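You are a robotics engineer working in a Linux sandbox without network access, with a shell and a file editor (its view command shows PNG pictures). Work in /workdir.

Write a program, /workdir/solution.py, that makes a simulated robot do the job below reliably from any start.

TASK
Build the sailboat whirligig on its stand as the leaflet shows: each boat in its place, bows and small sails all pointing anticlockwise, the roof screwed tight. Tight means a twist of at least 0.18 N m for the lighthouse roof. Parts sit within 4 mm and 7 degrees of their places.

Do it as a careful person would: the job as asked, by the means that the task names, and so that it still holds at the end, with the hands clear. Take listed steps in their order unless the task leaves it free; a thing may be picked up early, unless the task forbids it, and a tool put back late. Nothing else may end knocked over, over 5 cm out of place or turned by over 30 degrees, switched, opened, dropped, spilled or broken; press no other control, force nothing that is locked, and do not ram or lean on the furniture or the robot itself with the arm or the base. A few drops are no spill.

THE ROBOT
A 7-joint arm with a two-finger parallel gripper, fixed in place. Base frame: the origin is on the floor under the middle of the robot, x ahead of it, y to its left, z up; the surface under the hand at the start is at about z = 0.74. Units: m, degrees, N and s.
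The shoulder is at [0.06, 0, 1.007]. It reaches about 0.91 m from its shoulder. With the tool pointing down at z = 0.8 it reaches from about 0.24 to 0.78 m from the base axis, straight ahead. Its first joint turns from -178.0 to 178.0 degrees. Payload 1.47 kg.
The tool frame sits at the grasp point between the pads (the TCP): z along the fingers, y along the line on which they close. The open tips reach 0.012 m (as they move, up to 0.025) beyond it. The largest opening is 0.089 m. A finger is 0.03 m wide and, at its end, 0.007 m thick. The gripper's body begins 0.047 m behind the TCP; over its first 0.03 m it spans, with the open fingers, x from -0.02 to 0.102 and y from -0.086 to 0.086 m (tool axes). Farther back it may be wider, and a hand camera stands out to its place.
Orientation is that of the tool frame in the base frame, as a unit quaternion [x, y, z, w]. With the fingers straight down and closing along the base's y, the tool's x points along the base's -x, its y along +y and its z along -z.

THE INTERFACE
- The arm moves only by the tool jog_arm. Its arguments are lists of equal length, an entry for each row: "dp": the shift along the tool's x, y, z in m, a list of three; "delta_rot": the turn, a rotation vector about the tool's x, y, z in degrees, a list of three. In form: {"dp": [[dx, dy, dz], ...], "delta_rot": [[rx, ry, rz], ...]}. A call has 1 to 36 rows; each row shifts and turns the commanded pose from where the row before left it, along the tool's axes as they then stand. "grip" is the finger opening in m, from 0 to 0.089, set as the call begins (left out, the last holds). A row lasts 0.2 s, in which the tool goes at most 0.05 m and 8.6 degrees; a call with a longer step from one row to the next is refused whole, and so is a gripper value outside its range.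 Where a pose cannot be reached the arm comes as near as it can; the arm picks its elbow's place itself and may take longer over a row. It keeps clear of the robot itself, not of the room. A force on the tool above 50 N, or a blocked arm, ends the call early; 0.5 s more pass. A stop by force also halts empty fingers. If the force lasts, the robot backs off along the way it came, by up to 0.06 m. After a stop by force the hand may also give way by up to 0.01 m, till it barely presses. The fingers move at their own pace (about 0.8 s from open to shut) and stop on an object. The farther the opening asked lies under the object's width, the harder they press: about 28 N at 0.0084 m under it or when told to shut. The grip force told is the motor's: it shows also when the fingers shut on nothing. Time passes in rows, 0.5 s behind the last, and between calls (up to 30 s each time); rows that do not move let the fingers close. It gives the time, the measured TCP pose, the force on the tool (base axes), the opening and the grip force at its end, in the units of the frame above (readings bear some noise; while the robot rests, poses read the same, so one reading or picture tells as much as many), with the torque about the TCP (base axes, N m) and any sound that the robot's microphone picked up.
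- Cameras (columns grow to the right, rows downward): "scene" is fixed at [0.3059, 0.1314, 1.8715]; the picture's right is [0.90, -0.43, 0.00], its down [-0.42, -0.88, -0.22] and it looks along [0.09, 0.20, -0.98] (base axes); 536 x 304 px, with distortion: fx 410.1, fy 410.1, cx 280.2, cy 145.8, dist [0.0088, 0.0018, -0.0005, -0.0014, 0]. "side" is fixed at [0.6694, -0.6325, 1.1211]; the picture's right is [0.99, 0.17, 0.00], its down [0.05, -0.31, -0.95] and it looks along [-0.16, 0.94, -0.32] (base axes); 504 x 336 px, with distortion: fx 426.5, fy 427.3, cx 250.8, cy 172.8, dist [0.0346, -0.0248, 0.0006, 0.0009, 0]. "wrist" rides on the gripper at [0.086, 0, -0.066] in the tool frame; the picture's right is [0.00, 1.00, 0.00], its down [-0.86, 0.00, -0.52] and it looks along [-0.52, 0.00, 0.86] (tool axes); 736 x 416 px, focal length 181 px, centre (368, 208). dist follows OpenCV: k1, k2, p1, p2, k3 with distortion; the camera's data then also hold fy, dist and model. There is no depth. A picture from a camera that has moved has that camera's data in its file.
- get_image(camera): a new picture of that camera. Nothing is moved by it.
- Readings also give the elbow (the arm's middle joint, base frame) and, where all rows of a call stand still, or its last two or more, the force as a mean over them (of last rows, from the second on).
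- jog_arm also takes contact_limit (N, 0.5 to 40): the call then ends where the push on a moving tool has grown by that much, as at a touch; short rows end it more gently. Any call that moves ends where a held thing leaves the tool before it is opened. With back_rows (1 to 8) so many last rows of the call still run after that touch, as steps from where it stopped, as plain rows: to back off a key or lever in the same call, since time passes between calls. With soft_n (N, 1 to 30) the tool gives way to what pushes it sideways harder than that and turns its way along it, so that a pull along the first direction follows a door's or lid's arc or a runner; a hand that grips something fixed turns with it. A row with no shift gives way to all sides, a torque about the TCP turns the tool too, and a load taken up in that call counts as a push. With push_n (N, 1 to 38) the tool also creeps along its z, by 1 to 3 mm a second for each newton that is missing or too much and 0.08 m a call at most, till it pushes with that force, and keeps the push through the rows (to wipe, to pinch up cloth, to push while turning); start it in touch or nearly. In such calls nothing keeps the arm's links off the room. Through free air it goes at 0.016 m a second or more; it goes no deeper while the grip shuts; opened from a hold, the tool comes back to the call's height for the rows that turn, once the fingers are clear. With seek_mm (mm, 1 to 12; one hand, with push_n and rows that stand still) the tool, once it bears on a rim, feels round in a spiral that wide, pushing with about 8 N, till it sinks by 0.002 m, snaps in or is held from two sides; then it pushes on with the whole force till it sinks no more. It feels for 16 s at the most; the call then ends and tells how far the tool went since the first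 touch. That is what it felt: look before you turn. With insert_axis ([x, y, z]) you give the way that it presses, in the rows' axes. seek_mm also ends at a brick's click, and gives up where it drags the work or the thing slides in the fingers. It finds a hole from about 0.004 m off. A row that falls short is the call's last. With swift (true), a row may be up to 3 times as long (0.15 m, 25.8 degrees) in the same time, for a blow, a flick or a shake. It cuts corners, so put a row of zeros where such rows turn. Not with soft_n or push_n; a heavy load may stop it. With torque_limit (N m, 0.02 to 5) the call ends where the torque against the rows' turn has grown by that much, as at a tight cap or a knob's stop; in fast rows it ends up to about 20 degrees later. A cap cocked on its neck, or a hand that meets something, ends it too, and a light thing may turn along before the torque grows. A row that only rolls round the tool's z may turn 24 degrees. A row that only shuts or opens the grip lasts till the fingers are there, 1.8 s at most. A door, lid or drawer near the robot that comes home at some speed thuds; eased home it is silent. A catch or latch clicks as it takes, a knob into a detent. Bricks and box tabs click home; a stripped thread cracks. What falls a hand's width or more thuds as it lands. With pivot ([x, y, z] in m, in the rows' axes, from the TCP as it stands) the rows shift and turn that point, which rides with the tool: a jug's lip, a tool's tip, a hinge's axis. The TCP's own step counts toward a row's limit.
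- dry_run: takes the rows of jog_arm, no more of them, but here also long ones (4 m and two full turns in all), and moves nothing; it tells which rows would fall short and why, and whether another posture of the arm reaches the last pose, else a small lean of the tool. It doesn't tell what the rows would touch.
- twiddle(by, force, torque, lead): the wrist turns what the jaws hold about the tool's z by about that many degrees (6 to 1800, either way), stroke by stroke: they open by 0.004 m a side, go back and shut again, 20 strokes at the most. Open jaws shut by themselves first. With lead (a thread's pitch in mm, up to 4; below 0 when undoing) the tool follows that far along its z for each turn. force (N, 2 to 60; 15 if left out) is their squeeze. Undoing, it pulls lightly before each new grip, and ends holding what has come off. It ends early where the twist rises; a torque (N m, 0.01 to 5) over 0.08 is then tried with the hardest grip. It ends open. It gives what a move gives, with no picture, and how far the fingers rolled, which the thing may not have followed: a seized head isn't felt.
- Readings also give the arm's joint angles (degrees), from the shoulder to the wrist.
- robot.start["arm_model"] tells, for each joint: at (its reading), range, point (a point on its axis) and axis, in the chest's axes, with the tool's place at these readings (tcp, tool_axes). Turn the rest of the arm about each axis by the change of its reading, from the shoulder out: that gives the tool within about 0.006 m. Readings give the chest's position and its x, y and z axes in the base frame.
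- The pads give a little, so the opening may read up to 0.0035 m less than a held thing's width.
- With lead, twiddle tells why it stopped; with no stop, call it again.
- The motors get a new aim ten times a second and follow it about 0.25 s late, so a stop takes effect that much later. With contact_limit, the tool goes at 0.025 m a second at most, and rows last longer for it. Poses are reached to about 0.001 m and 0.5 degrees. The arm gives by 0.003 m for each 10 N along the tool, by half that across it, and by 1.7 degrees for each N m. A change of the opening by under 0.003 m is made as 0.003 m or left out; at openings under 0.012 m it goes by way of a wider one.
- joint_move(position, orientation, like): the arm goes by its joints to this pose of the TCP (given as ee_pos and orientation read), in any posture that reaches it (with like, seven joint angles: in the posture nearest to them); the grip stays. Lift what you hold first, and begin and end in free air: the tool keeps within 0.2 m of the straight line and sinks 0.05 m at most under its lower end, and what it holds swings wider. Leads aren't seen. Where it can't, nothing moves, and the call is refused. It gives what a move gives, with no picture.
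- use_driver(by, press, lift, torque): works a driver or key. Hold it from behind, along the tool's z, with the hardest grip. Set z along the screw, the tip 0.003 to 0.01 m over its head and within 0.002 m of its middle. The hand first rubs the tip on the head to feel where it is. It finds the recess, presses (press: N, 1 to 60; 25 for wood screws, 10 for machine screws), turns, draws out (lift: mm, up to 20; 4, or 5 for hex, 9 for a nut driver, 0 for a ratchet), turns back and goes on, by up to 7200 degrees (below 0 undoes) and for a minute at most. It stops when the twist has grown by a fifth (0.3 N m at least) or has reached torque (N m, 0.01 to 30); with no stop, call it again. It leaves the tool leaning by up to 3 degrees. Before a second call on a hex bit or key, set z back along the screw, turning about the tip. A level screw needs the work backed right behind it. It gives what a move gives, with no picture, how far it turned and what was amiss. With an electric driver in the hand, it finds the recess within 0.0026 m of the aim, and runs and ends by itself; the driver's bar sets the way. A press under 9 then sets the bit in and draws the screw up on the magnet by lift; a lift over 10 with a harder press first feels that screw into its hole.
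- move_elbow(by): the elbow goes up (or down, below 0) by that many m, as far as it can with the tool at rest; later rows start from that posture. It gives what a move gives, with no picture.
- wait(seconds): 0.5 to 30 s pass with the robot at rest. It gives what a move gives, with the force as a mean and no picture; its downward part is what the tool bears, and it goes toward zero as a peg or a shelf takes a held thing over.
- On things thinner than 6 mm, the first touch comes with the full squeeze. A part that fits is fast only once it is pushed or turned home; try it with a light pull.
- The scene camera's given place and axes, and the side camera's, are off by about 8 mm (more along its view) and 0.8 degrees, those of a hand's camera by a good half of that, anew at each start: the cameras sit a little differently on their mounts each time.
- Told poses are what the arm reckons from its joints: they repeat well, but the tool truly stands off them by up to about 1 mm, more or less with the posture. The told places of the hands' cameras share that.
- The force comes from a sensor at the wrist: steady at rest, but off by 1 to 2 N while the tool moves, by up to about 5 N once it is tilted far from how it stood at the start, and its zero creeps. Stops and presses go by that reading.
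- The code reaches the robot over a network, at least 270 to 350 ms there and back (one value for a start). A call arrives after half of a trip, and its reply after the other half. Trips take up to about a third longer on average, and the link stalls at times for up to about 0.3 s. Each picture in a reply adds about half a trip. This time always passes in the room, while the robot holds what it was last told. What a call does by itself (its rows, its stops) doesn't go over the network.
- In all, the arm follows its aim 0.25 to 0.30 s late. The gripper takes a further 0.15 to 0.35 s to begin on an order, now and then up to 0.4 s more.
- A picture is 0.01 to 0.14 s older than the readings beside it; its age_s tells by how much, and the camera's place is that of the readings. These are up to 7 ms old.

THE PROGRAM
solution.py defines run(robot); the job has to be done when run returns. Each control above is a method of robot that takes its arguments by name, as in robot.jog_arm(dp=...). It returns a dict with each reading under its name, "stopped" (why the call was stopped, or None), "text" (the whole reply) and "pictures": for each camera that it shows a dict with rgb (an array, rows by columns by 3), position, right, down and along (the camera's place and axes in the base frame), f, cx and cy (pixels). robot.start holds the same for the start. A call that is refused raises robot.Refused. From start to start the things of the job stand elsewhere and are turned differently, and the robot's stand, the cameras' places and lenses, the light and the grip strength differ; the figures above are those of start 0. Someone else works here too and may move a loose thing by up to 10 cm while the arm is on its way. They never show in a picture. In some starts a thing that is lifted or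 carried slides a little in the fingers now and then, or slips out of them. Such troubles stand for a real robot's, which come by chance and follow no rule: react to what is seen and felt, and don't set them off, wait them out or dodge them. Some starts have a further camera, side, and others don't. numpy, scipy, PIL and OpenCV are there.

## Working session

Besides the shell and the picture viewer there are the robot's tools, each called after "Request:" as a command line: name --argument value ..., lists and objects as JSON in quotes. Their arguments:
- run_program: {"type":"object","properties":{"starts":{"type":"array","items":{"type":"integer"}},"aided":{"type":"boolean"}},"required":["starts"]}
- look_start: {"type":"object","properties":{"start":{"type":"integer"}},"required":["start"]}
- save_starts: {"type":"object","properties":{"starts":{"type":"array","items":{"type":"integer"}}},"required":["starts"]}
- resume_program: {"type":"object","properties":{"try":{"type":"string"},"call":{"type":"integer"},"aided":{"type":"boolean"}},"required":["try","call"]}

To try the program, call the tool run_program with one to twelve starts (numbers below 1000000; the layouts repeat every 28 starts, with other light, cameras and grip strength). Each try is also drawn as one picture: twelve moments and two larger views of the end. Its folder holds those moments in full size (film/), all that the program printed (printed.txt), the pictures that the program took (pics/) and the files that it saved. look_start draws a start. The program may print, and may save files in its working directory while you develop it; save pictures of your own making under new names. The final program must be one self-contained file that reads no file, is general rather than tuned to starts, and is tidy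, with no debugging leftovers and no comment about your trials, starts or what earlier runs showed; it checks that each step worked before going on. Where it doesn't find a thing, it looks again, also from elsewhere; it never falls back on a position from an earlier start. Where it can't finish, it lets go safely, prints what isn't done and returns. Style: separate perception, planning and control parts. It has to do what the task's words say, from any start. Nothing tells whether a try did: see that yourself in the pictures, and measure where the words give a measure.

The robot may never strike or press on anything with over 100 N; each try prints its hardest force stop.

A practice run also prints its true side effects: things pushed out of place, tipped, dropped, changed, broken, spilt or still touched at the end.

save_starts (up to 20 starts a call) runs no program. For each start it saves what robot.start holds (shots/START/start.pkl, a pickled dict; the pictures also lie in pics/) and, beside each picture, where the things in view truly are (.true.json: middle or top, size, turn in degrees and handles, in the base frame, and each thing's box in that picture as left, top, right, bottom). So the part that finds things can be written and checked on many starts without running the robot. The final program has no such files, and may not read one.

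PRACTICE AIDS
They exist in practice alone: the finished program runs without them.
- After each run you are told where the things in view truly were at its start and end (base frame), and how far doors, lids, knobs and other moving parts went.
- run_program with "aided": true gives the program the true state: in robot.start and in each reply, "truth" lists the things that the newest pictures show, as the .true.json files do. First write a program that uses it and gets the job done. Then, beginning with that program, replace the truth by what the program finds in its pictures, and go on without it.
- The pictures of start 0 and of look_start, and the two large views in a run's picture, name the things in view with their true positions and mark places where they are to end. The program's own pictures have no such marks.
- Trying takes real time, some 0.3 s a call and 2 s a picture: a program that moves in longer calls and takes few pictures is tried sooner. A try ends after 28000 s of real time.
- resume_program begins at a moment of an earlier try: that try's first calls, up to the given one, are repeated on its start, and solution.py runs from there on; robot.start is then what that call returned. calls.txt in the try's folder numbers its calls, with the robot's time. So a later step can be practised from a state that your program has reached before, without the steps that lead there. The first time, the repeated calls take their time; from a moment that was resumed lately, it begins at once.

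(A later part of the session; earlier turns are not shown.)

```bash
cd /workdir && for s in 1016 1019 1020; do grep get_image runs/048_start$s/calls.txt | awk '{printf $1" "}' | cut -c1-900; echo; ls runs/048_start$s/pics | grep wrist.png | sed 's/_wrist.png//' | tr '\n' ' ' | cut -c1-900; echo; done; cat src/15_kinds.py | head -150
```

```text
5 7 9 11 13 16 18 20 22 24 26 28 30 32 34 39 42 44 47 66 69 72 74 84 87 89 92 156 159 162 164 167 174 178 181 183 186 202 205 208 210 213 222 225 228 230 233 239 242 245 247 250 256 259 262 264 267 273 294 297 300 302 306 312 317 320 322 326 338 342 345 347 350 358 361 364 366 369 375 378 381 383 386 391 461 542 544 546 548 550 552 554 556 558 561 564 567 569 571 573 576 579 581 585 594 597 600 602 605 622 625 628 630 633 644 646 648 650 652 656 659 662 671 674 677 679 684 687 689 694 706 709 711 714 723 725 727 729 731 

000 007 009 012 014 017 020 023 026 029 032 035 038 041 044 046 054 057 060 064 086 090 093 095 107 111 113 116 186 189 193 195 198 206 210 214 216 219 237 240 243 245 249 258 262 265 267 270 277 280 283 285 289 295 298 301 304 307 313 337 340 343 346 350 356 361 365 367 371 383 388 391 393 396 404 407 411 413 416 422 425 428 430 434 439 511 594 596 598 600 603 605 607 609 611 614 617 620 622 624 626 630 633 635 639 648 651 654 656 660 677 680 683 685 688 700 702 704 706 708 712 715 719 728 731 734 736 742 745 747 753 765 768 770 773 783 785 787 789 791 

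6 8 10 12 14 16 18 20 22 25 28 31 33 36 39 42 45 47 56 59 61 64 71 74 77 79 88 91 93 96 103 106 109 111 114 128 131 134 136 139 156 159 162 164 167 177 180 183 185 188 194 197 200 202 205 211 214 217 219 222 228 249 252 255 257 261 267 270 273 275 279 295 298 301 303 307 314 317 320 322 325 389 392 395 397 402 472 554 556 558 560 562 564 566 568 570 573 576 579 581 583 585 588 591 593 596 607 610 613 615 618 631 635 638 640 643 648 718 800 802 804 806 808 810 812 814 817 819 822 825 827 829 831 834 836 838 840 844 847 850 859 861 864 866 871 874 876 881 893 896 898 902 913 916 918 920 922 927 930 933 944 946 948 950 955 958 960 965 977 980 982 985 994 997 999 1001 1003 

000 008 011 013 016 018 021 023 026 029 033 037 042 044 049 053 057 061 063 074 078 080 083 092 096 099 1007 1010 1012 1014 1019 101 1022 1024 1030 1042 1045 1047 1050 1060 1063 1065 1067 1069 112 115 117 121 129 132 136 138 141 157 160 163 166 169 188 191 194 197 200 211 214 218 220 223 229 233 236 238 241 248 251 254 256 259 266 291 294 297 299 304 310 313 316 318 323 339 343 346 348 352 359 362 366 368 371 437 440 443 445 450 522 607 609 611 613 615 617 619 621 623 626 629 633 635 637 639 642 645 647 650 662 665 668 670 673 686 691 694 696 699 704 775 859 861 863 865 867 869 871 873 876 878 881 885 887 889 891 894 896 898 900 905 908 911 920 922 925 927 932 935 938 943 955 958 960 964 975 979 981 983 985 990 993 996 

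5 7 9 11 13 15 17 19 21 24 27 30 32 34 36 39 42 44 47 71 74 77 79 82 89 92 95 97 100 107 110 113 115 118 125 128 131 133 136 143 146 149 151 154 160 163 166 168 171 191 194 197 199 202 208 229 232 235 237 240 246 249 252 254 257 263 266 269 271 274 280 283 286 288 291 297 302 305 307 310 321 324 327 329 334 339 344 414 496 498 500 502 504 506 508 510 512 515 518 521 523 526 528 532 535 537 540 549 553 556 558 561 631 713 715 717 719 721 723 725 727 729 732 735 738 741 744 747 750 752 754 756 760 763 766 774 776 778 781 786 789 791 797 802 814 817 819 824 833 835 837 839 841 844 847 850 859 861 863 865 870 873 875 880 895 899 901 903 905 

000 007 009 012 014 017 019 022 025 027 032 036 040 043 045 048 052 056 058 062 090 094 097 099 103 111 115 118 120 124 132 136 139 141 144 153 156 159 161 165 173 176 179 182 185 192 195 198 200 204 225 228 231 234 237 243 269 273 276 278 281 287 291 294 296 299 305 309 312 314 317 323 327 330 332 335 341 347 350 352 355 366 370 373 375 380 385 391 463 547 549 551 554 556 558 560 562 564 567 570 573 575 579 581 585 588 590 593 603 607 610 612 615 687 770 772 774 776 778 781 783 785 787 790 793 796 799 802 805 809 811 813 815 819 822 825 833 836 838 841 846 849 851 858 863 876 879 881 886 895 897 899 901 903 907 910 913 922 924 926 928 933 936 938 943 959 963 965 967 969 



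@dataclass(frozen=True, eq=False)
class Grip:
    """A way to pinch a part: the jaws close along axis onto point, and their tips reach depth past it.

    A makeshift grip leaves the part's pose in the hand in doubt, and serves only to shift it.
    A deep grip holds only at its full depth, and tilt is how far the hand may lean.
    """
    point: np.ndarray
    axis: np.ndarray
    width: float
    depth: float
    cost: float
    makeshift: bool = False
    deep: bool = False
    tilt: float = 90.0


@dataclass(frozen=True, eq=False)
class Kind:
    """A sort of thing.

    symmetry is the turn about its z axis that leaves it alike (0: any turn), slant is how far
    the hand may lean when it fits the part, and marks are spots of another colour (colour, point).
    """
    name: str
    shape: Shape
    colour: str
    symmetry: int = 360
    grips: tuple = ()
    slant: float = 0.0
    marks: tuple = ()

    @property
    def fitting_grips(self):
        return [grip for grip in self.grips if not grip.makeshift]


@dataclass(frozen=True, eq=False)
class Joint:
    """Where a part sits on the thing that bears it, and how far it slides down to get there."""
    kind: Kind
    base: Kind
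    offset: np.ndarray
    depth: float


def pinch(x, z, width, depth, axis=(0, 1, 0), cost=0.0, **traits):
    return Grip(np.array([x, 0, z]) * MM, np.array(axis), width * MM, depth * MM, cost, **traits)


def askew(z, width, depth):
    """Grips with the hand leaning sideways, for a part that lies crosswise at the end of the reach."""
    return [pinch(0, z, width, depth, turn("x", roll)[:3, 1], abs(roll) / 3, makeshift=True)
            for roll in (10, -10, 18, -18)]


def by_the_faces(x, height, width):
    """The grip on top and underside, for a part that lies on its side. It is shallow, so the part can tip over."""
    return pinch(x, height / 2, height, 11 - width / 2, UP, makeshift=True)


def round_part(name, shape, colour, *grips, slant=10):
    return Kind(name, shape, colour, 0, grips, slant)


def on_rod(kind, height, yaw=0):
    return Joint(kind, STAND, upright(0, 0, height * MM, yaw), (188 - height) * MM)


def on_peg(kind, arm, end):
    return Joint(kind, arm, turn("z", end) @ shift(122 * MM, 0, 13 * MM) @ turn("z", 90), 15 * MM)


ARM_GRIPS = (pinch(0, 9, 28, 7), *askew(9, 28, 7), by_the_faces(25, 18, 28),
             pinch(35, 9, 28, 7, cost=3, makeshift=True), pinch(80, 9, 28, 7, cost=9, makeshift=True))
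HULL_GRIPS = (pinch(0, 14, 36, 6), *askew(14, 36, 6), by_the_faces(0, 24, 36))
FLAG_GRIP = pinch(-9.5, 121.5, 26, 8.5, (1, 0, 0), cost=6, deep=True)
SAIL_GRIPS = (pinch(0, 82, 5, 6), pinch(0, 94, 5, 6, cost=1), FLAG_GRIP,
              pinch(0, -3, 23.4, 6, (1, 0, 0), cost=8, makeshift=True, tilt=0),         # by the tab
              pinch(0, 5, 23.4, 6, (1, 0, 0), cost=10, makeshift=True),
              pinch(-9.5, 121.5, 26, 6, (1, 0, 0), cost=11, makeshift=True, tilt=0))    # by the flag's tip

STAND = Kind("stand", stand_shape(), "black", 0)
RACK = Kind("rack", rack_shape(), "wood", 180)
LEAFLET = Kind("leaflet", leaflet_shape(), "print")
BRASS_DISC = round_part("brass disc", drilled_cone(28, 28, 8), "brass", pinch(0, 5, 56, 2))
TEAL_ARM = Kind("teal arm", arm_shape(True), "teal", 180, ARM_GRIPS, 10)
WHITE_ARM = Kind("white arm", arm_shape(False), "white", 180, ARM_GRIPS, 10)
WHITE_TOWER = round_part("white tower piece", drilled_cone(26, 22, 45), "white",
                         pinch(0, 34, 46.5, 6), by_the_faces(0, 45, 44))
BLACK_TOWER = round_part("black tower piece", drilled_cone(22, 17, 35), "black",
                         pinch(0, 24, 39, 6), by_the_faces(0, 35, 34))
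GALLERY = round_part("gallery disc", drilled_cone(27, 27, 9), "sea green", pinch(0, 5, 54, 3))
LANTERN = round_part("lantern bead", drilled_cone(15, 15, 22), "yellow", pinch(0, 11, 30, 6), by_the_faces(0, 22, 30))
ROOF = round_part("roof", roof_shape(), "red", pinch(0, 5, 40, 3), slant=0)
HULLS = [Kind(colour + " hull", hull_shape(), colour, 360, HULL_GRIPS, 35)
         for colour in ("red", "blue", "orange", "green")]
SAIL = Kind("sail", sail_shape(), "canvas", 360, SAIL_GRIPS, 48, (("red", (-9 * MM, 0, 121.5 * MM)),))

RACK_JOINTS = [Joint(SAIL, RACK, shift(x * MM, 0, 6 * MM) @ turn("z", 90), 14 * MM) for x in SLOT_PLACES]
ROD_JOINTS = [on_rod(BRASS_DISC, 40), on_rod(TEAL_ARM, 48), on_rod(WHITE_ARM, 48, 90), on_rod(WHITE_TOWER, 66),
              on_rod(BLACK_TOWER, 111), on_rod(GALLERY, 146), on_rod(LANTERN, 155), on_rod(ROOF, 182)]
HULL_JOINTS = [on_peg(HULLS[0], TEAL_ARM, 0), on_peg(HULLS[1], WHITE_ARM, 0),
               on_peg(HULLS[2], TEAL_ARM, 180), on_peg(HULLS[3], WHITE_ARM, 180)]
SAIL_JOINTS = [Joint(SAIL, hull, shift(26 * MM, 0, 10 * MM), 14 * MM) for hull in HULLS]
LEAFLET_JOINTS = ROD_JOINTS + HULL_JOINTS + SAIL_JOINTS
```

```bash
cd /workdir && cat > pv.py <<'E'
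import sys,glob
from PIL import Image,ImageDraw
def pics(run):
    d=glob.glob('runs/'+run)[0]
    calls=[int(l.split()[0]) for l in open(d+'/calls.txt') if 'get_image' in l]
    fs=sorted(glob.glob(d+'/pics/*_wrist.png'),key=lambda f:int(f.split('/')[-1].split('_')[0]))[1:]
    return dict(zip(calls,fs))
if __name__=='__main__':
    box=eval(sys.argv[1]);sc=float(sys.argv[2]);rows=[a.split(':') for a in sys.argv[3:]]
    w,h=int((box[2]-box[0])*sc),int((box[3]-box[1])*sc);n=max(len(r[1].split(',')) for r in rows)
    W=Image.new('RGB',(n*w,len(rows)*h))
    for j,(r,cs) in enumerate(rows):
        P=pics(r)
        for i,c in enumerate(cs.split(',')):
            im=Image.open(P[int(c)]).convert('RGB').crop(box).resize((w,h),Image.LANCZOS);ImageDraw.Draw(im).text((4,4),r[-4:]+' '+c,fill='yellow');W.paste(im,(i*w,j*h))
    W.save('v/a.png')
E
python3 pv.py "(288,40,448,290)" 1.7 048_start1016:383,386,391,461 048_start1019:397,402,472,643,648 048_start1020:334,339,344,414,558,561
```

```text
(no output)
```

View /workdir/v/a.png

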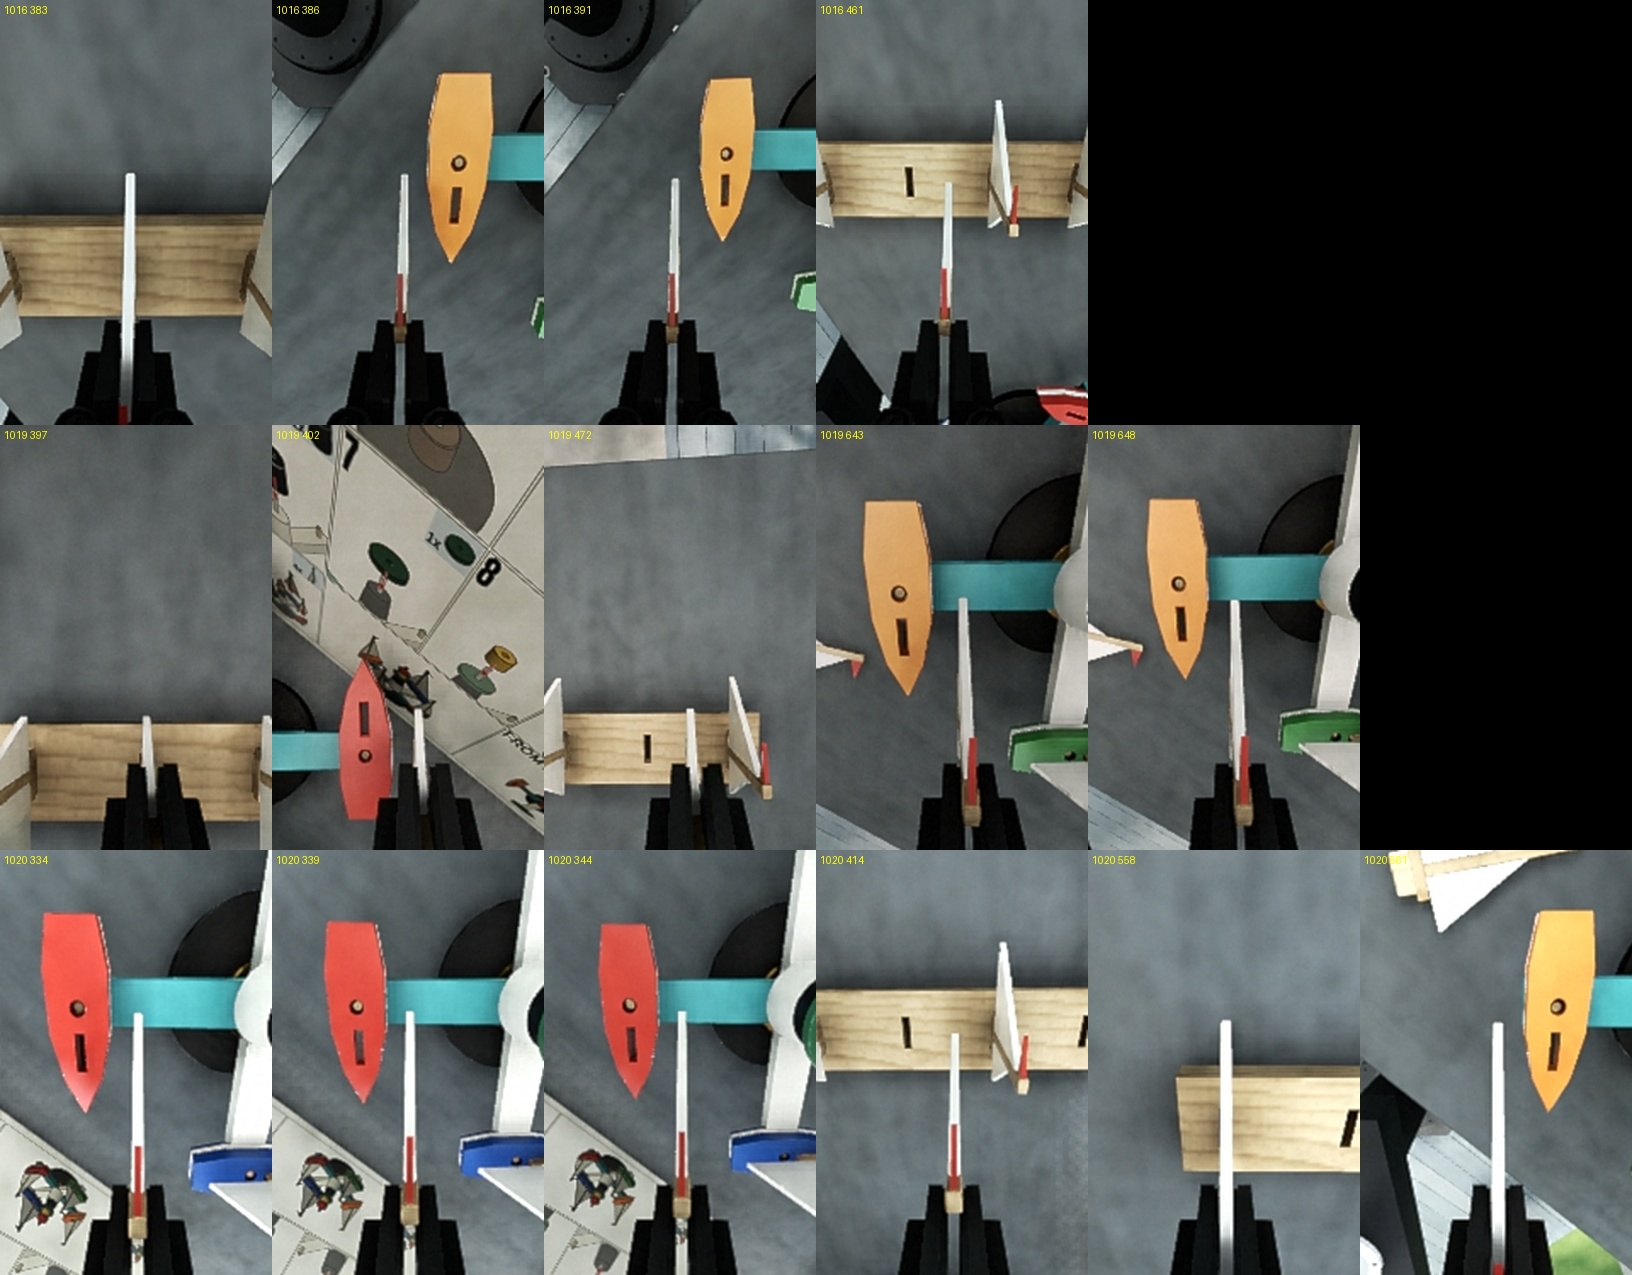

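```bash
cd /workdir && python3 build.py rec.py && sed -n 70,120p rec.py; grep -n "def sail_shape" -A28 src/10_models.py; grep -n "def hull_shape" -A22 src/10_models.py; grep -n "def rack_shape" -A14 src/10_models.py
```

```text
_fe = Arm.feel; _TAPS = []
def _feel(self, *a, **k):
    r = _fe(self, *a, **k); _TAPS.append(self.tool[2, 3]); return r
Arm.feel = _feel
_wd = Arm.work_down
def _work_down(self, height):
    _TAPS.clear(); _wd(self, height); _say(' down taps', len(_TAPS), ((np.array(_TAPS) - height) / MM).round(1), 'F', _LAST['force'])
Arm.work_down = _work_down
def print(*a, **k): _print(*a, **k) if k else _tell(*a)
_lg = Builder.let_go
def _let_go(self, pose, joint=None):
    _say(' let go', _d(pose, self.arm.tool @ self.scene.held.pose) if self.scene.held.kind.symmetry == 360 else (((self.arm.tool @ self.scene.held.pose) - pose)[:3, 3] / MM).round(1), 'F', _LAST['force']); _lg(self, pose, joint)
Builder.let_go = _let_go
_init = Builder.__init__
def _init2(self, robot): _B.append(self); _init(self, robot)
Builder.__init__ = _init2
_run = run
def run(robot):
    t0 = _time.time()
    try: _run(_Robot(robot))
    except Exception: _say(_tb.format_exc()); _print(_tb.format_exc()[-120:])
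    _LOG.append(dict(call=_N[0], **_snap())); _pk.dump(_LOG, open('log.pkl', 'wb')); _say('END cpu %.0f real %.0f' % (_time.process_time(), _time.time() - t0))
_trace(Scene, 'slide_held', lambda s, a, r, B: (_tell if abs(a[0]) > 2 * MM else _say)(' gauge %.1f' % (a[0] / MM)))
196:def sail_shape():
197-    shape = Shape()
198-    for outline, half_thickness in SAIL_PANELS:
199-        shape.solid([(x, y, z) for x, z in outline for y in (-half_thickness, half_thickness)])
200-        for y in (-half_thickness, half_thickness):
201-            shape.line([(x, y, z) for x, z in outline + outline[:1]], spacing=4)
202-        for x, z in outline:
203-            shape.line([(x, -half_thickness, z), (x, half_thickness, z)], spacing=1.2)
204-    return shape
205-
206-
207-def rack_shape():
208-    shape = Shape().prism(rectangle(-130, 130, 30), 0, 20).loop(rectangle(-130, 130, 30), 20, spacing=5)
209-    for x in SLOT_PLACES:
210-        shape.loop(rectangle(x - 3.1, x + 3.1, 12.2), 20, weight=0.5)
211-    return shape
212-
213-
214-def leaflet_shape():
215-    face = [(0, -210, 2), (0, 210, 2), (150, 210, 265), (150, -210, 265)]
216-    shape = Shape().solid(face + [(x, y, 0) for x in (0, 190) for y in (-210, 210)])
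217-    return shape.line(face + face[:1], spacing=10)
218-
219-
220-def fingertip(opening):
221-    """How far the tips reach beyond the TCP: the fingers ride on a linkage."""
222-    return -0.0299 + np.sqrt(0.055 ** 2 - (opening / 2 - 0.009) ** 2)
223-
224-
188:def hull_shape():
189-    underside = Shape().loop(rectangle(-14.5, 14.5, 18), 0)     # the groove, the keel line and the white stripe
190-    for z in (0, 5, 10):
191-        underside.loop(HULL_OUTLINE, z, weight=0.6)
192-    shape = Shape(underside).prism(HULL_OUTLINE, 0, 24).loop(HULL_OUTLINE, 24, weight=0.6)
193-    return shape.ring(5, 24, weight=2).loop(rectangle(13.8, 38.2, 3.2), 24, weight=2, spacing=2)
194-
195-
196-def sail_shape():
197-    shape = Shape()
198-    for outline, half_thickness in SAIL_PANELS:
199-        shape.solid([(x, y, z) for x, z in outline for y in (-half_thickness, half_thickness)])
200-        for y in (-half_thickness, half_thickness):
201-            shape.line([(x, y, z) for x, z in outline + outline[:1]], spacing=4)
202-        for x, z in outline:
203-            shape.line([(x, -half_thickness, z), (x, half_thickness, z)], spacing=1.2)
204-    return shape
205-
206-
207-def rack_shape():
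208-    shape = Shape().prism(rectangle(-130, 130, 30), 0, 20).loop(rectangle(-130, 130, 30), 20, spacing=5)
209-    for x in SLOT_PLACES:
210-        shape.loop(rectangle(x - 3.1, x + 3.1, 12.2), 20, weight=0.5)
207:def rack_shape():
208-    shape = Shape().prism(rectangle(-130, 130, 30), 0, 20).loop(rectangle(-130, 130, 30), 20, spacing=5)
209-    for x in SLOT_PLACES:
210-        shape.loop(rectangle(x - 3.1, x + 3.1, 12.2), 20, weight=0.5)
211-    return shape
212-
213-
214-def leaflet_shape():
215-    face = [(0, -210, 2), (0, 210, 2), (150, 210, 265), (150, -210, 265)]
216-    shape = Shape().solid(face + [(x, y, 0) for x in (0, 190) for y in (-210, 210)])
217-    return shape.line(face + face[:1], spacing=10)
218-
219-
220-def fingertip(opening):
221-    """How far the tips reach beyond the TCP: the fingers ride on a linkage."""
```

Request:
run_program --starts '[1016,1019,1020,1013,1018]' --aided true

```text
start 1016: the program ran to its end; ended at 1129 s after 422 calls; force stops 0; side effects: none; picture: runs/049_start1016/film.png
truly, at the start (base frame, m): whirligig stand middle [0.431, 0.096, 0.834], turned -1.0 degrees; brass bearing disc middle [0.565, -0.417, 0.744], turned -3.0 degrees; teal cross arm middle [0.489, 0.252, 0.756], turned 8.0 degrees; white cross arm middle [0.573, 0.338, 0.756], turned -5.0 degrees; red boat hull middle [0.349, -0.194, 0.752], turned -85.0 degrees; wooden sail middle [0.358, 0.502, 0.81], turned -110.0 degrees; blue boat hull middle [0.402, -0.427, 0.752], turned 120.0 degrees; wooden sail middle [0.423, 0.478, 0.81], turned -110.0 degrees; orange boat hull middle [0.508, -0.128, 0.752], turned -113.0 degrees; wooden sail middle [0.489, 0.453, 0.81], turned -110.0 degrees; green boat hull middle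 [0.313, 0.034, 0.752], turned 105.0 degrees; wooden sail middle [0.555, 0.429, 0.81], turned -110.0 degrees; white tower piece middle [0.611, -0.063, 0.762], turned 97.0 degrees; black tower piece middle [0.756, -0.23, 0.757], turned -84.0 degrees; gallery disc middle [0.509, -0.33, 0.744], turned 74.0 degrees; lantern bead middle [0.41, -0.23, 0.751], turned 9.0 degrees
truly, at the end (base frame, m): whirligig stand middle [0.431, 0.096, 0.834], turned -1.0 degrees; brass bearing disc middle [0.43, 0.096, 0.784], turned 44.0 degrees; teal cross arm middle [0.431, 0.096, 0.804], turned 50.0 degrees; white cross arm middle [0.431, 0.096, 0.804], turned -40.0 degrees; red boat hull middle [0.501, 0.197, 0.813], turned 140.0 degrees; wooden sail middle [0.534, 0.028, 0.875], turned 50.0 degrees; blue boat hull middle [0.33, 0.166, 0.813], turned -130.0 degrees; wooden sail middle [0.499, 0.198, 0.875], turned 140.0 degrees; orange boat hull middle [0.361, -0.004, 0.813], turned -40.0 degrees; wooden sail middle [0.328, 0.164, 0.875], turned -130.0 degrees; green boat hull middle [0.532, 0.026, 0.813], turned 50.0 degrees; wooden sail middle [0.363, -0.005, 0.875], turned -40.0 degrees; white tower piece middle [0.431, 0.096, 0.828], turned 125.0 degrees; black tower piece middle [0.43, 0.096, 0.868], turned -50.0 degrees; gallery disc middle [0.43, 0.096, 0.89], turned 123.0 degrees; lantern bead middle [0.431, 0.096, 0.906], turned 58.0 degrees
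  42 MOVED brass bearing disc [ 0.565 -0.417  0.744] [ 0.576 -0.342  0.744] -3.0 -3.0 0
 154  held True [-0.   0.   6.7] [ 0. -0. -0.] free [ 0.4 -0.2 -0.3] [0.3 0.1 0. ] 0.92 [ 16 -23  -6 133  -3  70  -8]
 228  held True [-0.6 -0.  -3.2] [ 0. -0. -0.] free [-0.5 -0.1  0.4] [ 0.5 -0.5  0. ] 0.73 [ 11 -22  -2 137  -1  65 -10]
 267  held True [0.4 0.2 2.7] [-0. -0.  0.] free [-0.   0.  -0.3] [-0.1 -0.7  0. ] 0.85 [  10   18   12  110   -5   52 -114]

start 1019: the program ran to its end; ended at 1686 s after 633 calls; force stops 0; side effects: none; picture: runs/049_start1019/film.png
truly, at the start (base frame, m): whirligig stand middle [0.513, 0.459, 0.834], turned -144.0 degrees; brass bearing disc middle [0.778, 0.258, 0.744], turned -141.0 degrees; teal cross arm middle [0.349, 0.539, 0.756], turned 53.0 degrees; white cross arm middle [0.213, 0.357, 0.756], turned -30.0 degrees; red boat hull middle [0.423, 0.338, 0.752], turned -85.0 degrees; wooden sail middle [0.056, 0.506, 0.81], turned -48.0 degrees; blue boat hull middle [0.684, -0.143, 0.752], turned -157.0 degrees; wooden sail middle [0.108, 0.552, 0.81], turned -48.0 degrees; orange boat hull middle [0.628, 0.137, 0.752], turned -79.0 degrees; wooden sail middle [0.161, 0.599, 0.81], turned -48.0 degrees; green boat hull middle [0.621, -0.011, 0.752], turned 121.0 degrees; wooden sail middle [0.213, 0.646, 0.81], turned -48.0 degrees; white tower piece middle [0.539, 0.306, 0.762], turned 133.0 degrees; black tower piece middle [0.783, -0.081, 0.757], turned 6.0 degrees; gallery disc middle [0.742, 0.093, 0.744], turned -170.0 degrees; lantern bead middle [0.652, 0.341, 0.751], turned -176.0 degrees
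truly, at the end (base frame, m): whirligig stand middle [0.513, 0.458, 0.834], turned -144.0 degrees; brass bearing disc middle [0.513, 0.458, 0.784], turned -76.0 degrees; teal cross arm middle [0.513, 0.458, 0.804], turned -1.0 degrees; white cross arm middle [0.513, 0.458, 0.804], turned -91.0 degrees; red boat hull middle [0.635, 0.469, 0.813], turned 89.0 degrees; wooden sail middle [0.501, 0.579, 0.875], turned -178.0 degrees; blue boat hull middle [0.503, 0.579, 0.813], turned -179.0 degrees; wooden sail middle [0.391, 0.445, 0.875], turned -91.0 degrees; orange boat hull middle [0.391, 0.448, 0.813], turned -91.0 degrees; wooden sail middle [0.636, 0.471, 0.875], turned 89.0 degrees; green boat hull middle [0.522, 0.335, 0.813], turned -3.0 degrees; wooden sail middle [0.524, 0.334, 0.875], turned -1.0 degrees; white tower piece middle [0.514, 0.458, 0.828], turned 141.0 degrees; black tower piece middle [0.513, 0.458, 0.868], turned 51.0 degrees; gallery disc middle [0.514, 0.458, 0.89], turned -142.0 degrees; lantern bead middle [0.513, 0.459, 0.906], turned -162.0 degrees
 299  held True [-0.5  0.1  5.6] [ 0.2 -2.4  0. ] free [-0.5 -0.   0.4] [ 0.1 -0.3  0. ] 0.92 [ 24  15  12 114  -4  51  39]
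 341  gauge 8.4
 407 Trouble: the sail didn't go onto the blue hull.
 416  gauge 8.1
 546  gauge 3.9
 607  gauge -6.1
 613  held True [0.  2.3 2.1] [-1.9  0.9 -0. ] free [-0.5  0.1  0.6] [-0.1  0.   0. ] 0.85 [ 34  28  15  88  30  41 -64]

start 1020: the program ran to its end; ended at 1248 s after 446 calls; force stops 0; side effects: none; picture: runs/049_start1020/film.png
truly, at the start (base frame, m): whirligig stand middle [0.443, 0.33, 0.834], turned -47.0 degrees; brass bearing disc middle [0.619, 0.381, 0.744], turned 112.0 degrees; teal cross arm middle [0.363, 0.498, 0.756], turned -156.0 degrees; white cross arm middle [0.365, 0.687, 0.756], turned -136.0 degrees; red boat hull middle [0.486, 0.018, 0.752], turned -87.0 degrees; wooden sail middle [0.118, 0.595, 0.81], turned -50.0 degrees; blue boat hull middle [0.632, -0.116, 0.752], turned 116.0 degrees; wooden sail middle [0.171, 0.64, 0.81], turned -50.0 degrees; orange boat hull middle [0.361, 0.214, 0.752], turned 47.0 degrees; wooden sail middle [0.225, 0.686, 0.81], turned -50.0 degrees; green boat hull middle [0.712, -0.004, 0.752], turned -26.0 degrees; wooden sail middle [0.278, 0.731, 0.81], turned -50.0 degrees; white tower piece middle [0.666, 0.2, 0.762], turned 13.0 degrees; black tower piece middle [0.472, 0.155, 0.757], turned 56.0 degrees; gallery disc middle [0.777, 0.148, 0.744], turned 107.0 degrees; lantern bead middle [0.633, 0.286, 0.751], turned 100.0 degrees
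truly, at the end (base frame, m): whirligig stand middle [0.443, 0.33, 0.834], turned -47.0 degrees; brass bearing disc middle [0.443, 0.329, 0.784], turned 123.0 degrees; teal cross arm middle [0.442, 0.33, 0.804], turned -179.0 degrees; white cross arm middle [0.443, 0.33, 0.804], turned -90.0 degrees; red boat hull middle [0.565, 0.344, 0.813], turned 91.0 degrees; wooden sail middle [0.321, 0.314, 0.875], turned -89.0 degrees; blue boat hull middle [0.431, 0.452, 0.813], turned -179.0 degrees; wooden sail middle [0.565, 0.346, 0.875], turned 91.0 degrees; orange boat hull middle [0.321, 0.316, 0.813], turned -89.0 degrees; wooden sail middle [0.456, 0.208, 0.875], turned 0.0 degrees; green boat hull middle [0.454, 0.208, 0.813], turned -1.0 degrees; wooden sail middle [0.429, 0.451, 0.875], turned -180.0 degrees; white tower piece middle [0.443, 0.329, 0.828], turned 44.0 degrees; black tower piece middle [0.443, 0.33, 0.868], turned 132.0 degrees; gallery disc middle [0.442, 0.329, 0.89], turned 138.0 degrees; lantern bead middle [0.443, 0.33, 0.906], turned 130.0 degrees

start 1013: the program ran to its end; ended at 1216 s after 420 calls; force stops 0; side effects: none; picture: runs/049_start1013/film.png
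truly, at the start (base frame, m): whirligig stand middle [0.382, 0.386, 0.834], turned 161.0 degrees; brass bearing disc middle [0.748, 0.289, 0.744], turned -34.0 degrees; teal cross arm middle [0.403, 0.66, 0.756], turned 128.0 degrees; white cross arm middle [0.279, 0.521, 0.756], turned -155.0 degrees; red boat hull middle [0.372, 0.209, 0.752], turned 123.0 degrees; wooden sail middle [0.047, 0.484, 0.81], turned -34.0 degrees; blue boat hull middle [0.459, 0.031, 0.752], turned -26.0 degrees; wooden sail middle [0.087, 0.541, 0.81], turned -34.0 degrees; orange boat hull middle [0.6, 0.137, 0.752], turned 111.0 degrees; wooden sail middle [0.126, 0.599, 0.81], turned -34.0 degrees; green boat hull middle [0.655, 0.217, 0.752], turned -26.0 degrees; wooden sail middle [0.166, 0.657, 0.81], turned -34.0 degrees; white tower piece middle [0.539, 0.487, 0.762], turned -81.0 degrees; black tower piece middle [0.628, 0.421, 0.757], turned 119.0 degrees; gallery disc middle [0.602, 0.005, 0.744], turned 55.0 degrees; lantern bead middle [0.444, 0.271, 0.751], turned -166.0 degrees
truly, at the end (base frame, m): whirligig stand middle [0.382, 0.386, 0.834], turned 161.0 degrees; brass bearing disc middle [0.382, 0.387, 0.784], turned -17.0 degrees; teal cross arm middle [0.382, 0.386, 0.804], turned -110.0 degrees; white cross arm middle [0.382, 0.386, 0.804], turned 160.0 degrees; red boat hull middle [0.412, 0.504, 0.813], turned 160.0 degrees; wooden sail middle [0.262, 0.415, 0.875], turned -110.0 degrees; blue boat hull middle [0.263, 0.417, 0.813], turned -110.0 degrees; wooden sail middle [0.409, 0.506, 0.875], turned 161.0 degrees; orange boat hull middle [0.352, 0.268, 0.813], turned -19.0 degrees; wooden sail middle [0.503, 0.357, 0.875], turned 71.0 degrees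; green boat hull middle [0.501, 0.355, 0.813], turned 70.0 degrees; wooden sail middle [0.354, 0.267, 0.875], turned -19.0 degrees; white tower piece middle [0.382, 0.387, 0.828], turned -66.0 degrees; black tower piece middle [0.382, 0.386, 0.868], turned 144.0 degrees; gallery disc middle [0.383, 0.386, 0.89], turned 111.0 degrees; lantern bead middle [0.382, 0.386, 0.906], turned -140.0 degrees
  57 MOVED red boat hull [0.372 0.209 0.752] [0.314 0.261 0.752] 123.0 123.0 0
 174  held True [-1.5 -0.3  0.8] [0.4 2.1 0. ] free [-1.  -0.1  0.8] [ 0.4 -1.   0. ] 0.90 [ 24   2  22 114  -1  65  -9]

start 1018: the program ran to its end; ended at 1257 s after 463 calls; force stops 0; side effects: none; picture: runs/049_start1018/film.png
truly, at the start (base frame, m): whirligig stand middle [0.526, 0.087, 0.834], turned -115.0 degrees; brass bearing disc middle [0.52, -0.086, 0.744], turned 153.0 degrees; teal cross arm middle [0.427, 0.228, 0.756], turned 0.0 degrees; white cross arm middle [0.432, 0.279, 0.756], turned -2.0 degrees; red boat hull middle [0.608, -0.115, 0.752], turned 76.0 degrees; wooden sail middle [0.361, 0.405, 0.81], turned -98.0 degrees; blue boat hull middle [0.339, -0.172, 0.752], turned -23.0 degrees; wooden sail middle [0.431, 0.395, 0.81], turned -98.0 degrees; orange boat hull middle [0.354, 0.065, 0.752], turned 71.0 degrees; wooden sail middle [0.5, 0.385, 0.81], turned -98.0 degrees; green boat hull middle [0.683, -0.306, 0.752], turned 5.0 degrees; wooden sail middle [0.569, 0.374, 0.81], turned -98.0 degrees; white tower piece middle [0.521, -0.215, 0.762], turned 163.0 degrees; black tower piece middle [0.532, -0.29, 0.757], turned 165.0 degrees; gallery disc middle [0.429, -0.077, 0.744], turned 59.0 degrees; lantern bead middle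 [0.663, -0.382, 0.751], turned 129.0 degrees
truly, at the end (base frame, m): whirligig stand middle [0.526, 0.087, 0.834], turned -115.0 degrees; brass bearing disc middle [0.526, 0.087, 0.784], turned -167.0 degrees; teal cross arm middle [0.526, 0.087, 0.804], turned 35.0 degrees; white cross arm middle [0.525, 0.087, 0.804], turned -55.0 degrees; red boat hull middle [0.619, 0.166, 0.813], turned 125.0 degrees; wooden sail middle [0.445, 0.18, 0.875], turned -146.0 degrees; blue boat hull middle [0.447, 0.181, 0.813], turned -146.0 degrees; wooden sail middle [0.618, 0.167, 0.875], turned 125.0 degrees; orange boat hull middle [0.432, 0.008, 0.813], turned -56.0 degrees; wooden sail middle [0.433, 0.006, 0.875], turned -56.0 degrees; green boat hull middle [0.604, -0.007, 0.813], turned 34.0 degrees; wooden sail middle [0.607, -0.006, 0.875], turned 34.0 degrees; white tower piece middle [0.526, 0.087, 0.828], turned -167.0 degrees; black tower piece middle [0.526, 0.087, 0.868], turned -161.0 degrees; gallery disc middle [0.526, 0.087, 0.89], turned 94.0 degrees; lantern bead middle [0.526, 0.087, 0.906], turned 163.0 degrees
  40 MOVED brass bearing disc [ 0.52  -0.086  0.744] [ 0.496 -0.138  0.744] 153.0 148.0 0
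 269 Trouble: there is no clear way for the hand.
```

```bash
cd /workdir && awk '$1>=326 && $1<=420' runs/049_start1019/trace.txt | cut -c1-260; grep -n "SAIL_PANELS =" -A10 src/10_models.py; grep -n "SAIL_SLIDE" src/*.py; grep -l "gauge" runs/*/trace.txt | wc -l; grep -h "gauge" runs/*/trace.txt | awk '{v=$4; if (v>2||v<-2) print v}' | tr '\n' ' '; grep -h "gauge" runs/*/trace.txt | wc -l; grep "sail didn" runs/*/printed.txt | cut -c1-120
```

```text
 327  927.7   . move_elbow None [ 26  31  13  78  18  56 -61] 0.0148 [0.5741, 0.4582, 0.9982]
 328  927.7  sight stand True [ 0.1 -0.  -0. ] [0.  0.  0.1] 0.88 0.73
 328  927.7  mounted sail 0.6 yaw -0.9
 331  936.8  sight rack True [ 0.2 -0.5  0. ] [ 0.   0.  -0.1] 0.84 0.97
 331  936.8  closely sail [ 0.9  0.4 -0. ] [0.  0.  1.4] 0.85
 331  936.8  sight sail True [ 0.1 -0.3  0. ] [ 0.   0.  -0.1] 0.75 0.40
 334  942.5  sight rack True [ 0.   0.1 -0. ] [ 0.  0. -0.] 0.83 0.95
 334  942.5  closely sail [ 0.1  0.1 -0. ] [0.  0.  0.2] 0.78
 334  942.5  sight sail True [-0.   0.1 -0. ] [ 0.  0. -0.] 0.77 0.28
 336  945.6  seize sail True off [-1.1  0.7 -0.2] [-0.1 -0.1 -0.2] bias [0.1 0.2 1.4] [0.2 1.  0. ] w 0.0048 tilt 20 [ 49  10  37 134  20  26 -63]
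 339  955.9    true held wooden sail [-2.7  0.6  8.8] 4
 339  955.9  sight stand True [ 0.1 -0.9  0. ] [ 0.   0.  -0.1] 0.72 0.62
 339  955.9  closely blue hull [ 0.1 -0.1  0. ] [ 0.  -0.  -0.8] 0.91
 341  964.0  gauge 8.4
 342  965.4  held True [0.1 0.1 0. ] [0. 0. 0.] free [0.1 0.1 0. ] [-0.3  0.3 -0. ] 0.74 [ 55  46   7  51 -24  75  66]
 344  968.9    true held wooden sail [-1.   0.4  0.2] 4
 344  968.9  sight stand True [ 0.1 -0.   0. ] [0. 0. 0.] 0.76 0.65
 344  968.9  closely blue hull [ 0. -0.  0.] [ 0.  -0.  -0.3] 0.90
 346  978.0  gauge 0.1
 347  979.4  held True [ 0.1 -0.   0. ] [0. 0. 0.] free [0.8 0.3 1.2] [-0.4  0.9 -0. ] 0.75 [ 55  46   7  51 -23  74  65]
 407 1071.7  down taps 30 [15.7 15.8 15.9 16.1 16.2 15.6 16.1 17.7 16.5 17.6 16.9 15.8 15.6 16.  15.7 16.7 15.9 16.  16.  15.9 15.5 15.8 16.4 15.6 15.2 16.3 15.8 15.6 15.7 15.5] F [0.6, -0.2, 1.2]
 407 1071.7 Trouble: the sail didn't go onto the blue hull.
 408 1073.5   . wait None [ 56  48   5  56 -23  68  68] 0.0048 [0.4893, 0.5802, 0.9396]
 412 1082.0   . joint_move None [ 48 -10   1 101   0  89   0] 0.0048 [0.3301, 0.321, 1.1294]
 414 1088.9    true held wooden sail [-4.2  0.8  7.7] 5
 414 1088.9  sight rack True [-0.7 -0.   0. ] [ 0.   0.  -0.1] 0.98 0.96
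 414 1088.9  closely rack [-0.1  0.1  0. ] [0.  0.  0.1] 0.99
 416 1096.7  gauge 8.1
 417 1098.1  held True [-0.   0.1  0. ] [0. 0. 0.] free [-5.9  0.2 -2.9] [ 0.  -2.8 -0. ] 0.70 [ 64   0  20 128  23  40 -63]
 419 1100.1    true held wooden sail [-1.2  0.1 -0.1] 5
 419 1100.1  sight rack True [-0.2  0.2  0. ] [ 0.  0. -0.] 0.89 0.97
 419 1100.1  closely rack [-0.3  0.2  0. ] [0.  0.  0.4] 0.97
144:SAIL_PANELS = [([(-11.7, 0), (11.7, 0), (11.7, 14), (-11.7, 14)], 2.5),    # tab
145-               ([(-16, 14), (16, 14), (16, 22), (-16, 22)], 2.5),          # shoulder
146-               ([(-3.5, 22), (3.5, 22), (3.5, 128), (-3.5, 128)], 2.5),    # mast
147-               ([(-60, 24), (-3.5, 22), (-3.5, 114.5)], 2.0),              # mainsail
148-               ([(3.5, 22), (36, 24), (3.5, 92.5)], 2.0),                  # small sail
149-               ([(-3.5, 116), (-3.5, 127), (-22.5, 121.5)], 1.5)]          # flag
150-SLOT_PLACES = (-105, -35, 35, 105)
151-RACK_TOP = TABLE_Z + 20 * MM
152-SAIL_SLIDE = 0.04       # how far a sail can slide between the pads and still be held (m)
153-
154-
src/10_models.py:152:SAIL_SLIDE = 0.04       # how far a sail can slide between the pads and still be held (m)
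src/45_plan.py:115:            slides = (0.0, SAIL_SLIDE) if held.kind is SAIL else (0.0,)
src/60_job.py:271:        above = shift(z=SAIL_SLIDE + 0.01) @ beside
50
13.2 2.3 5.5 11.7 2.4 -4.2 5.1 2.9 2.4 4.7 3.6 6.0 5.4 27.8 23.9 2.2 4.2 6.4 2.8 7.2 4.3 4.6 2.2 4.5 8.4 8.1 3.9 -6.1 226
runs/020_start1/printed.txt: 543 Trouble: the sail didn't go onto the orange hull.
runs/020_start3/printed.txt: 484 Trouble: the sail didn't go onto the green hull.
runs/022_start18/printed.txt: 509 Trouble: the sail didn't go onto the orange hull.
runs/022_start6/printed.txt: 428 Trouble: the sail didn't go onto the blue hull.
runs/025_start34/printed.txt: 701 Trouble: the sail didn't go onto the red hull.
runs/025_start34/printed.txt:1057 Trouble: the sail didn't go onto the orange hull.
runs/028_start42/printed.txt: 480 Trouble: the sail didn't go onto the green hull.
runs/028_start42/printed.txt: 652 Trouble: the sail didn't go onto the green hull.
runs/028_start42/printed.txt: 832 Trouble: the sail didn't go onto the green hull.
runs/038_start83/printed.txt: 515 Trouble: the sail didn't go onto the blue hull.
runs/048_start1016/printed.txt:Trouble: the sail didn't go onto the orange hull.
runs/048_start1019/printed.txt:Trouble: the sail didn't go onto the red hull.
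runs/048_start1019/printed.txt:Trouble: the sail didn't go onto the orange hull.
runs/048_start1020/printed.txt:Trouble: the sail didn't go onto the red hull.
runs/048_start1020/printed.txt:Trouble: the sail didn't go onto the orange hull.
runs/049_start1019/printed.txt: 407 Trouble: the sail didn't go onto the blue hull.
```

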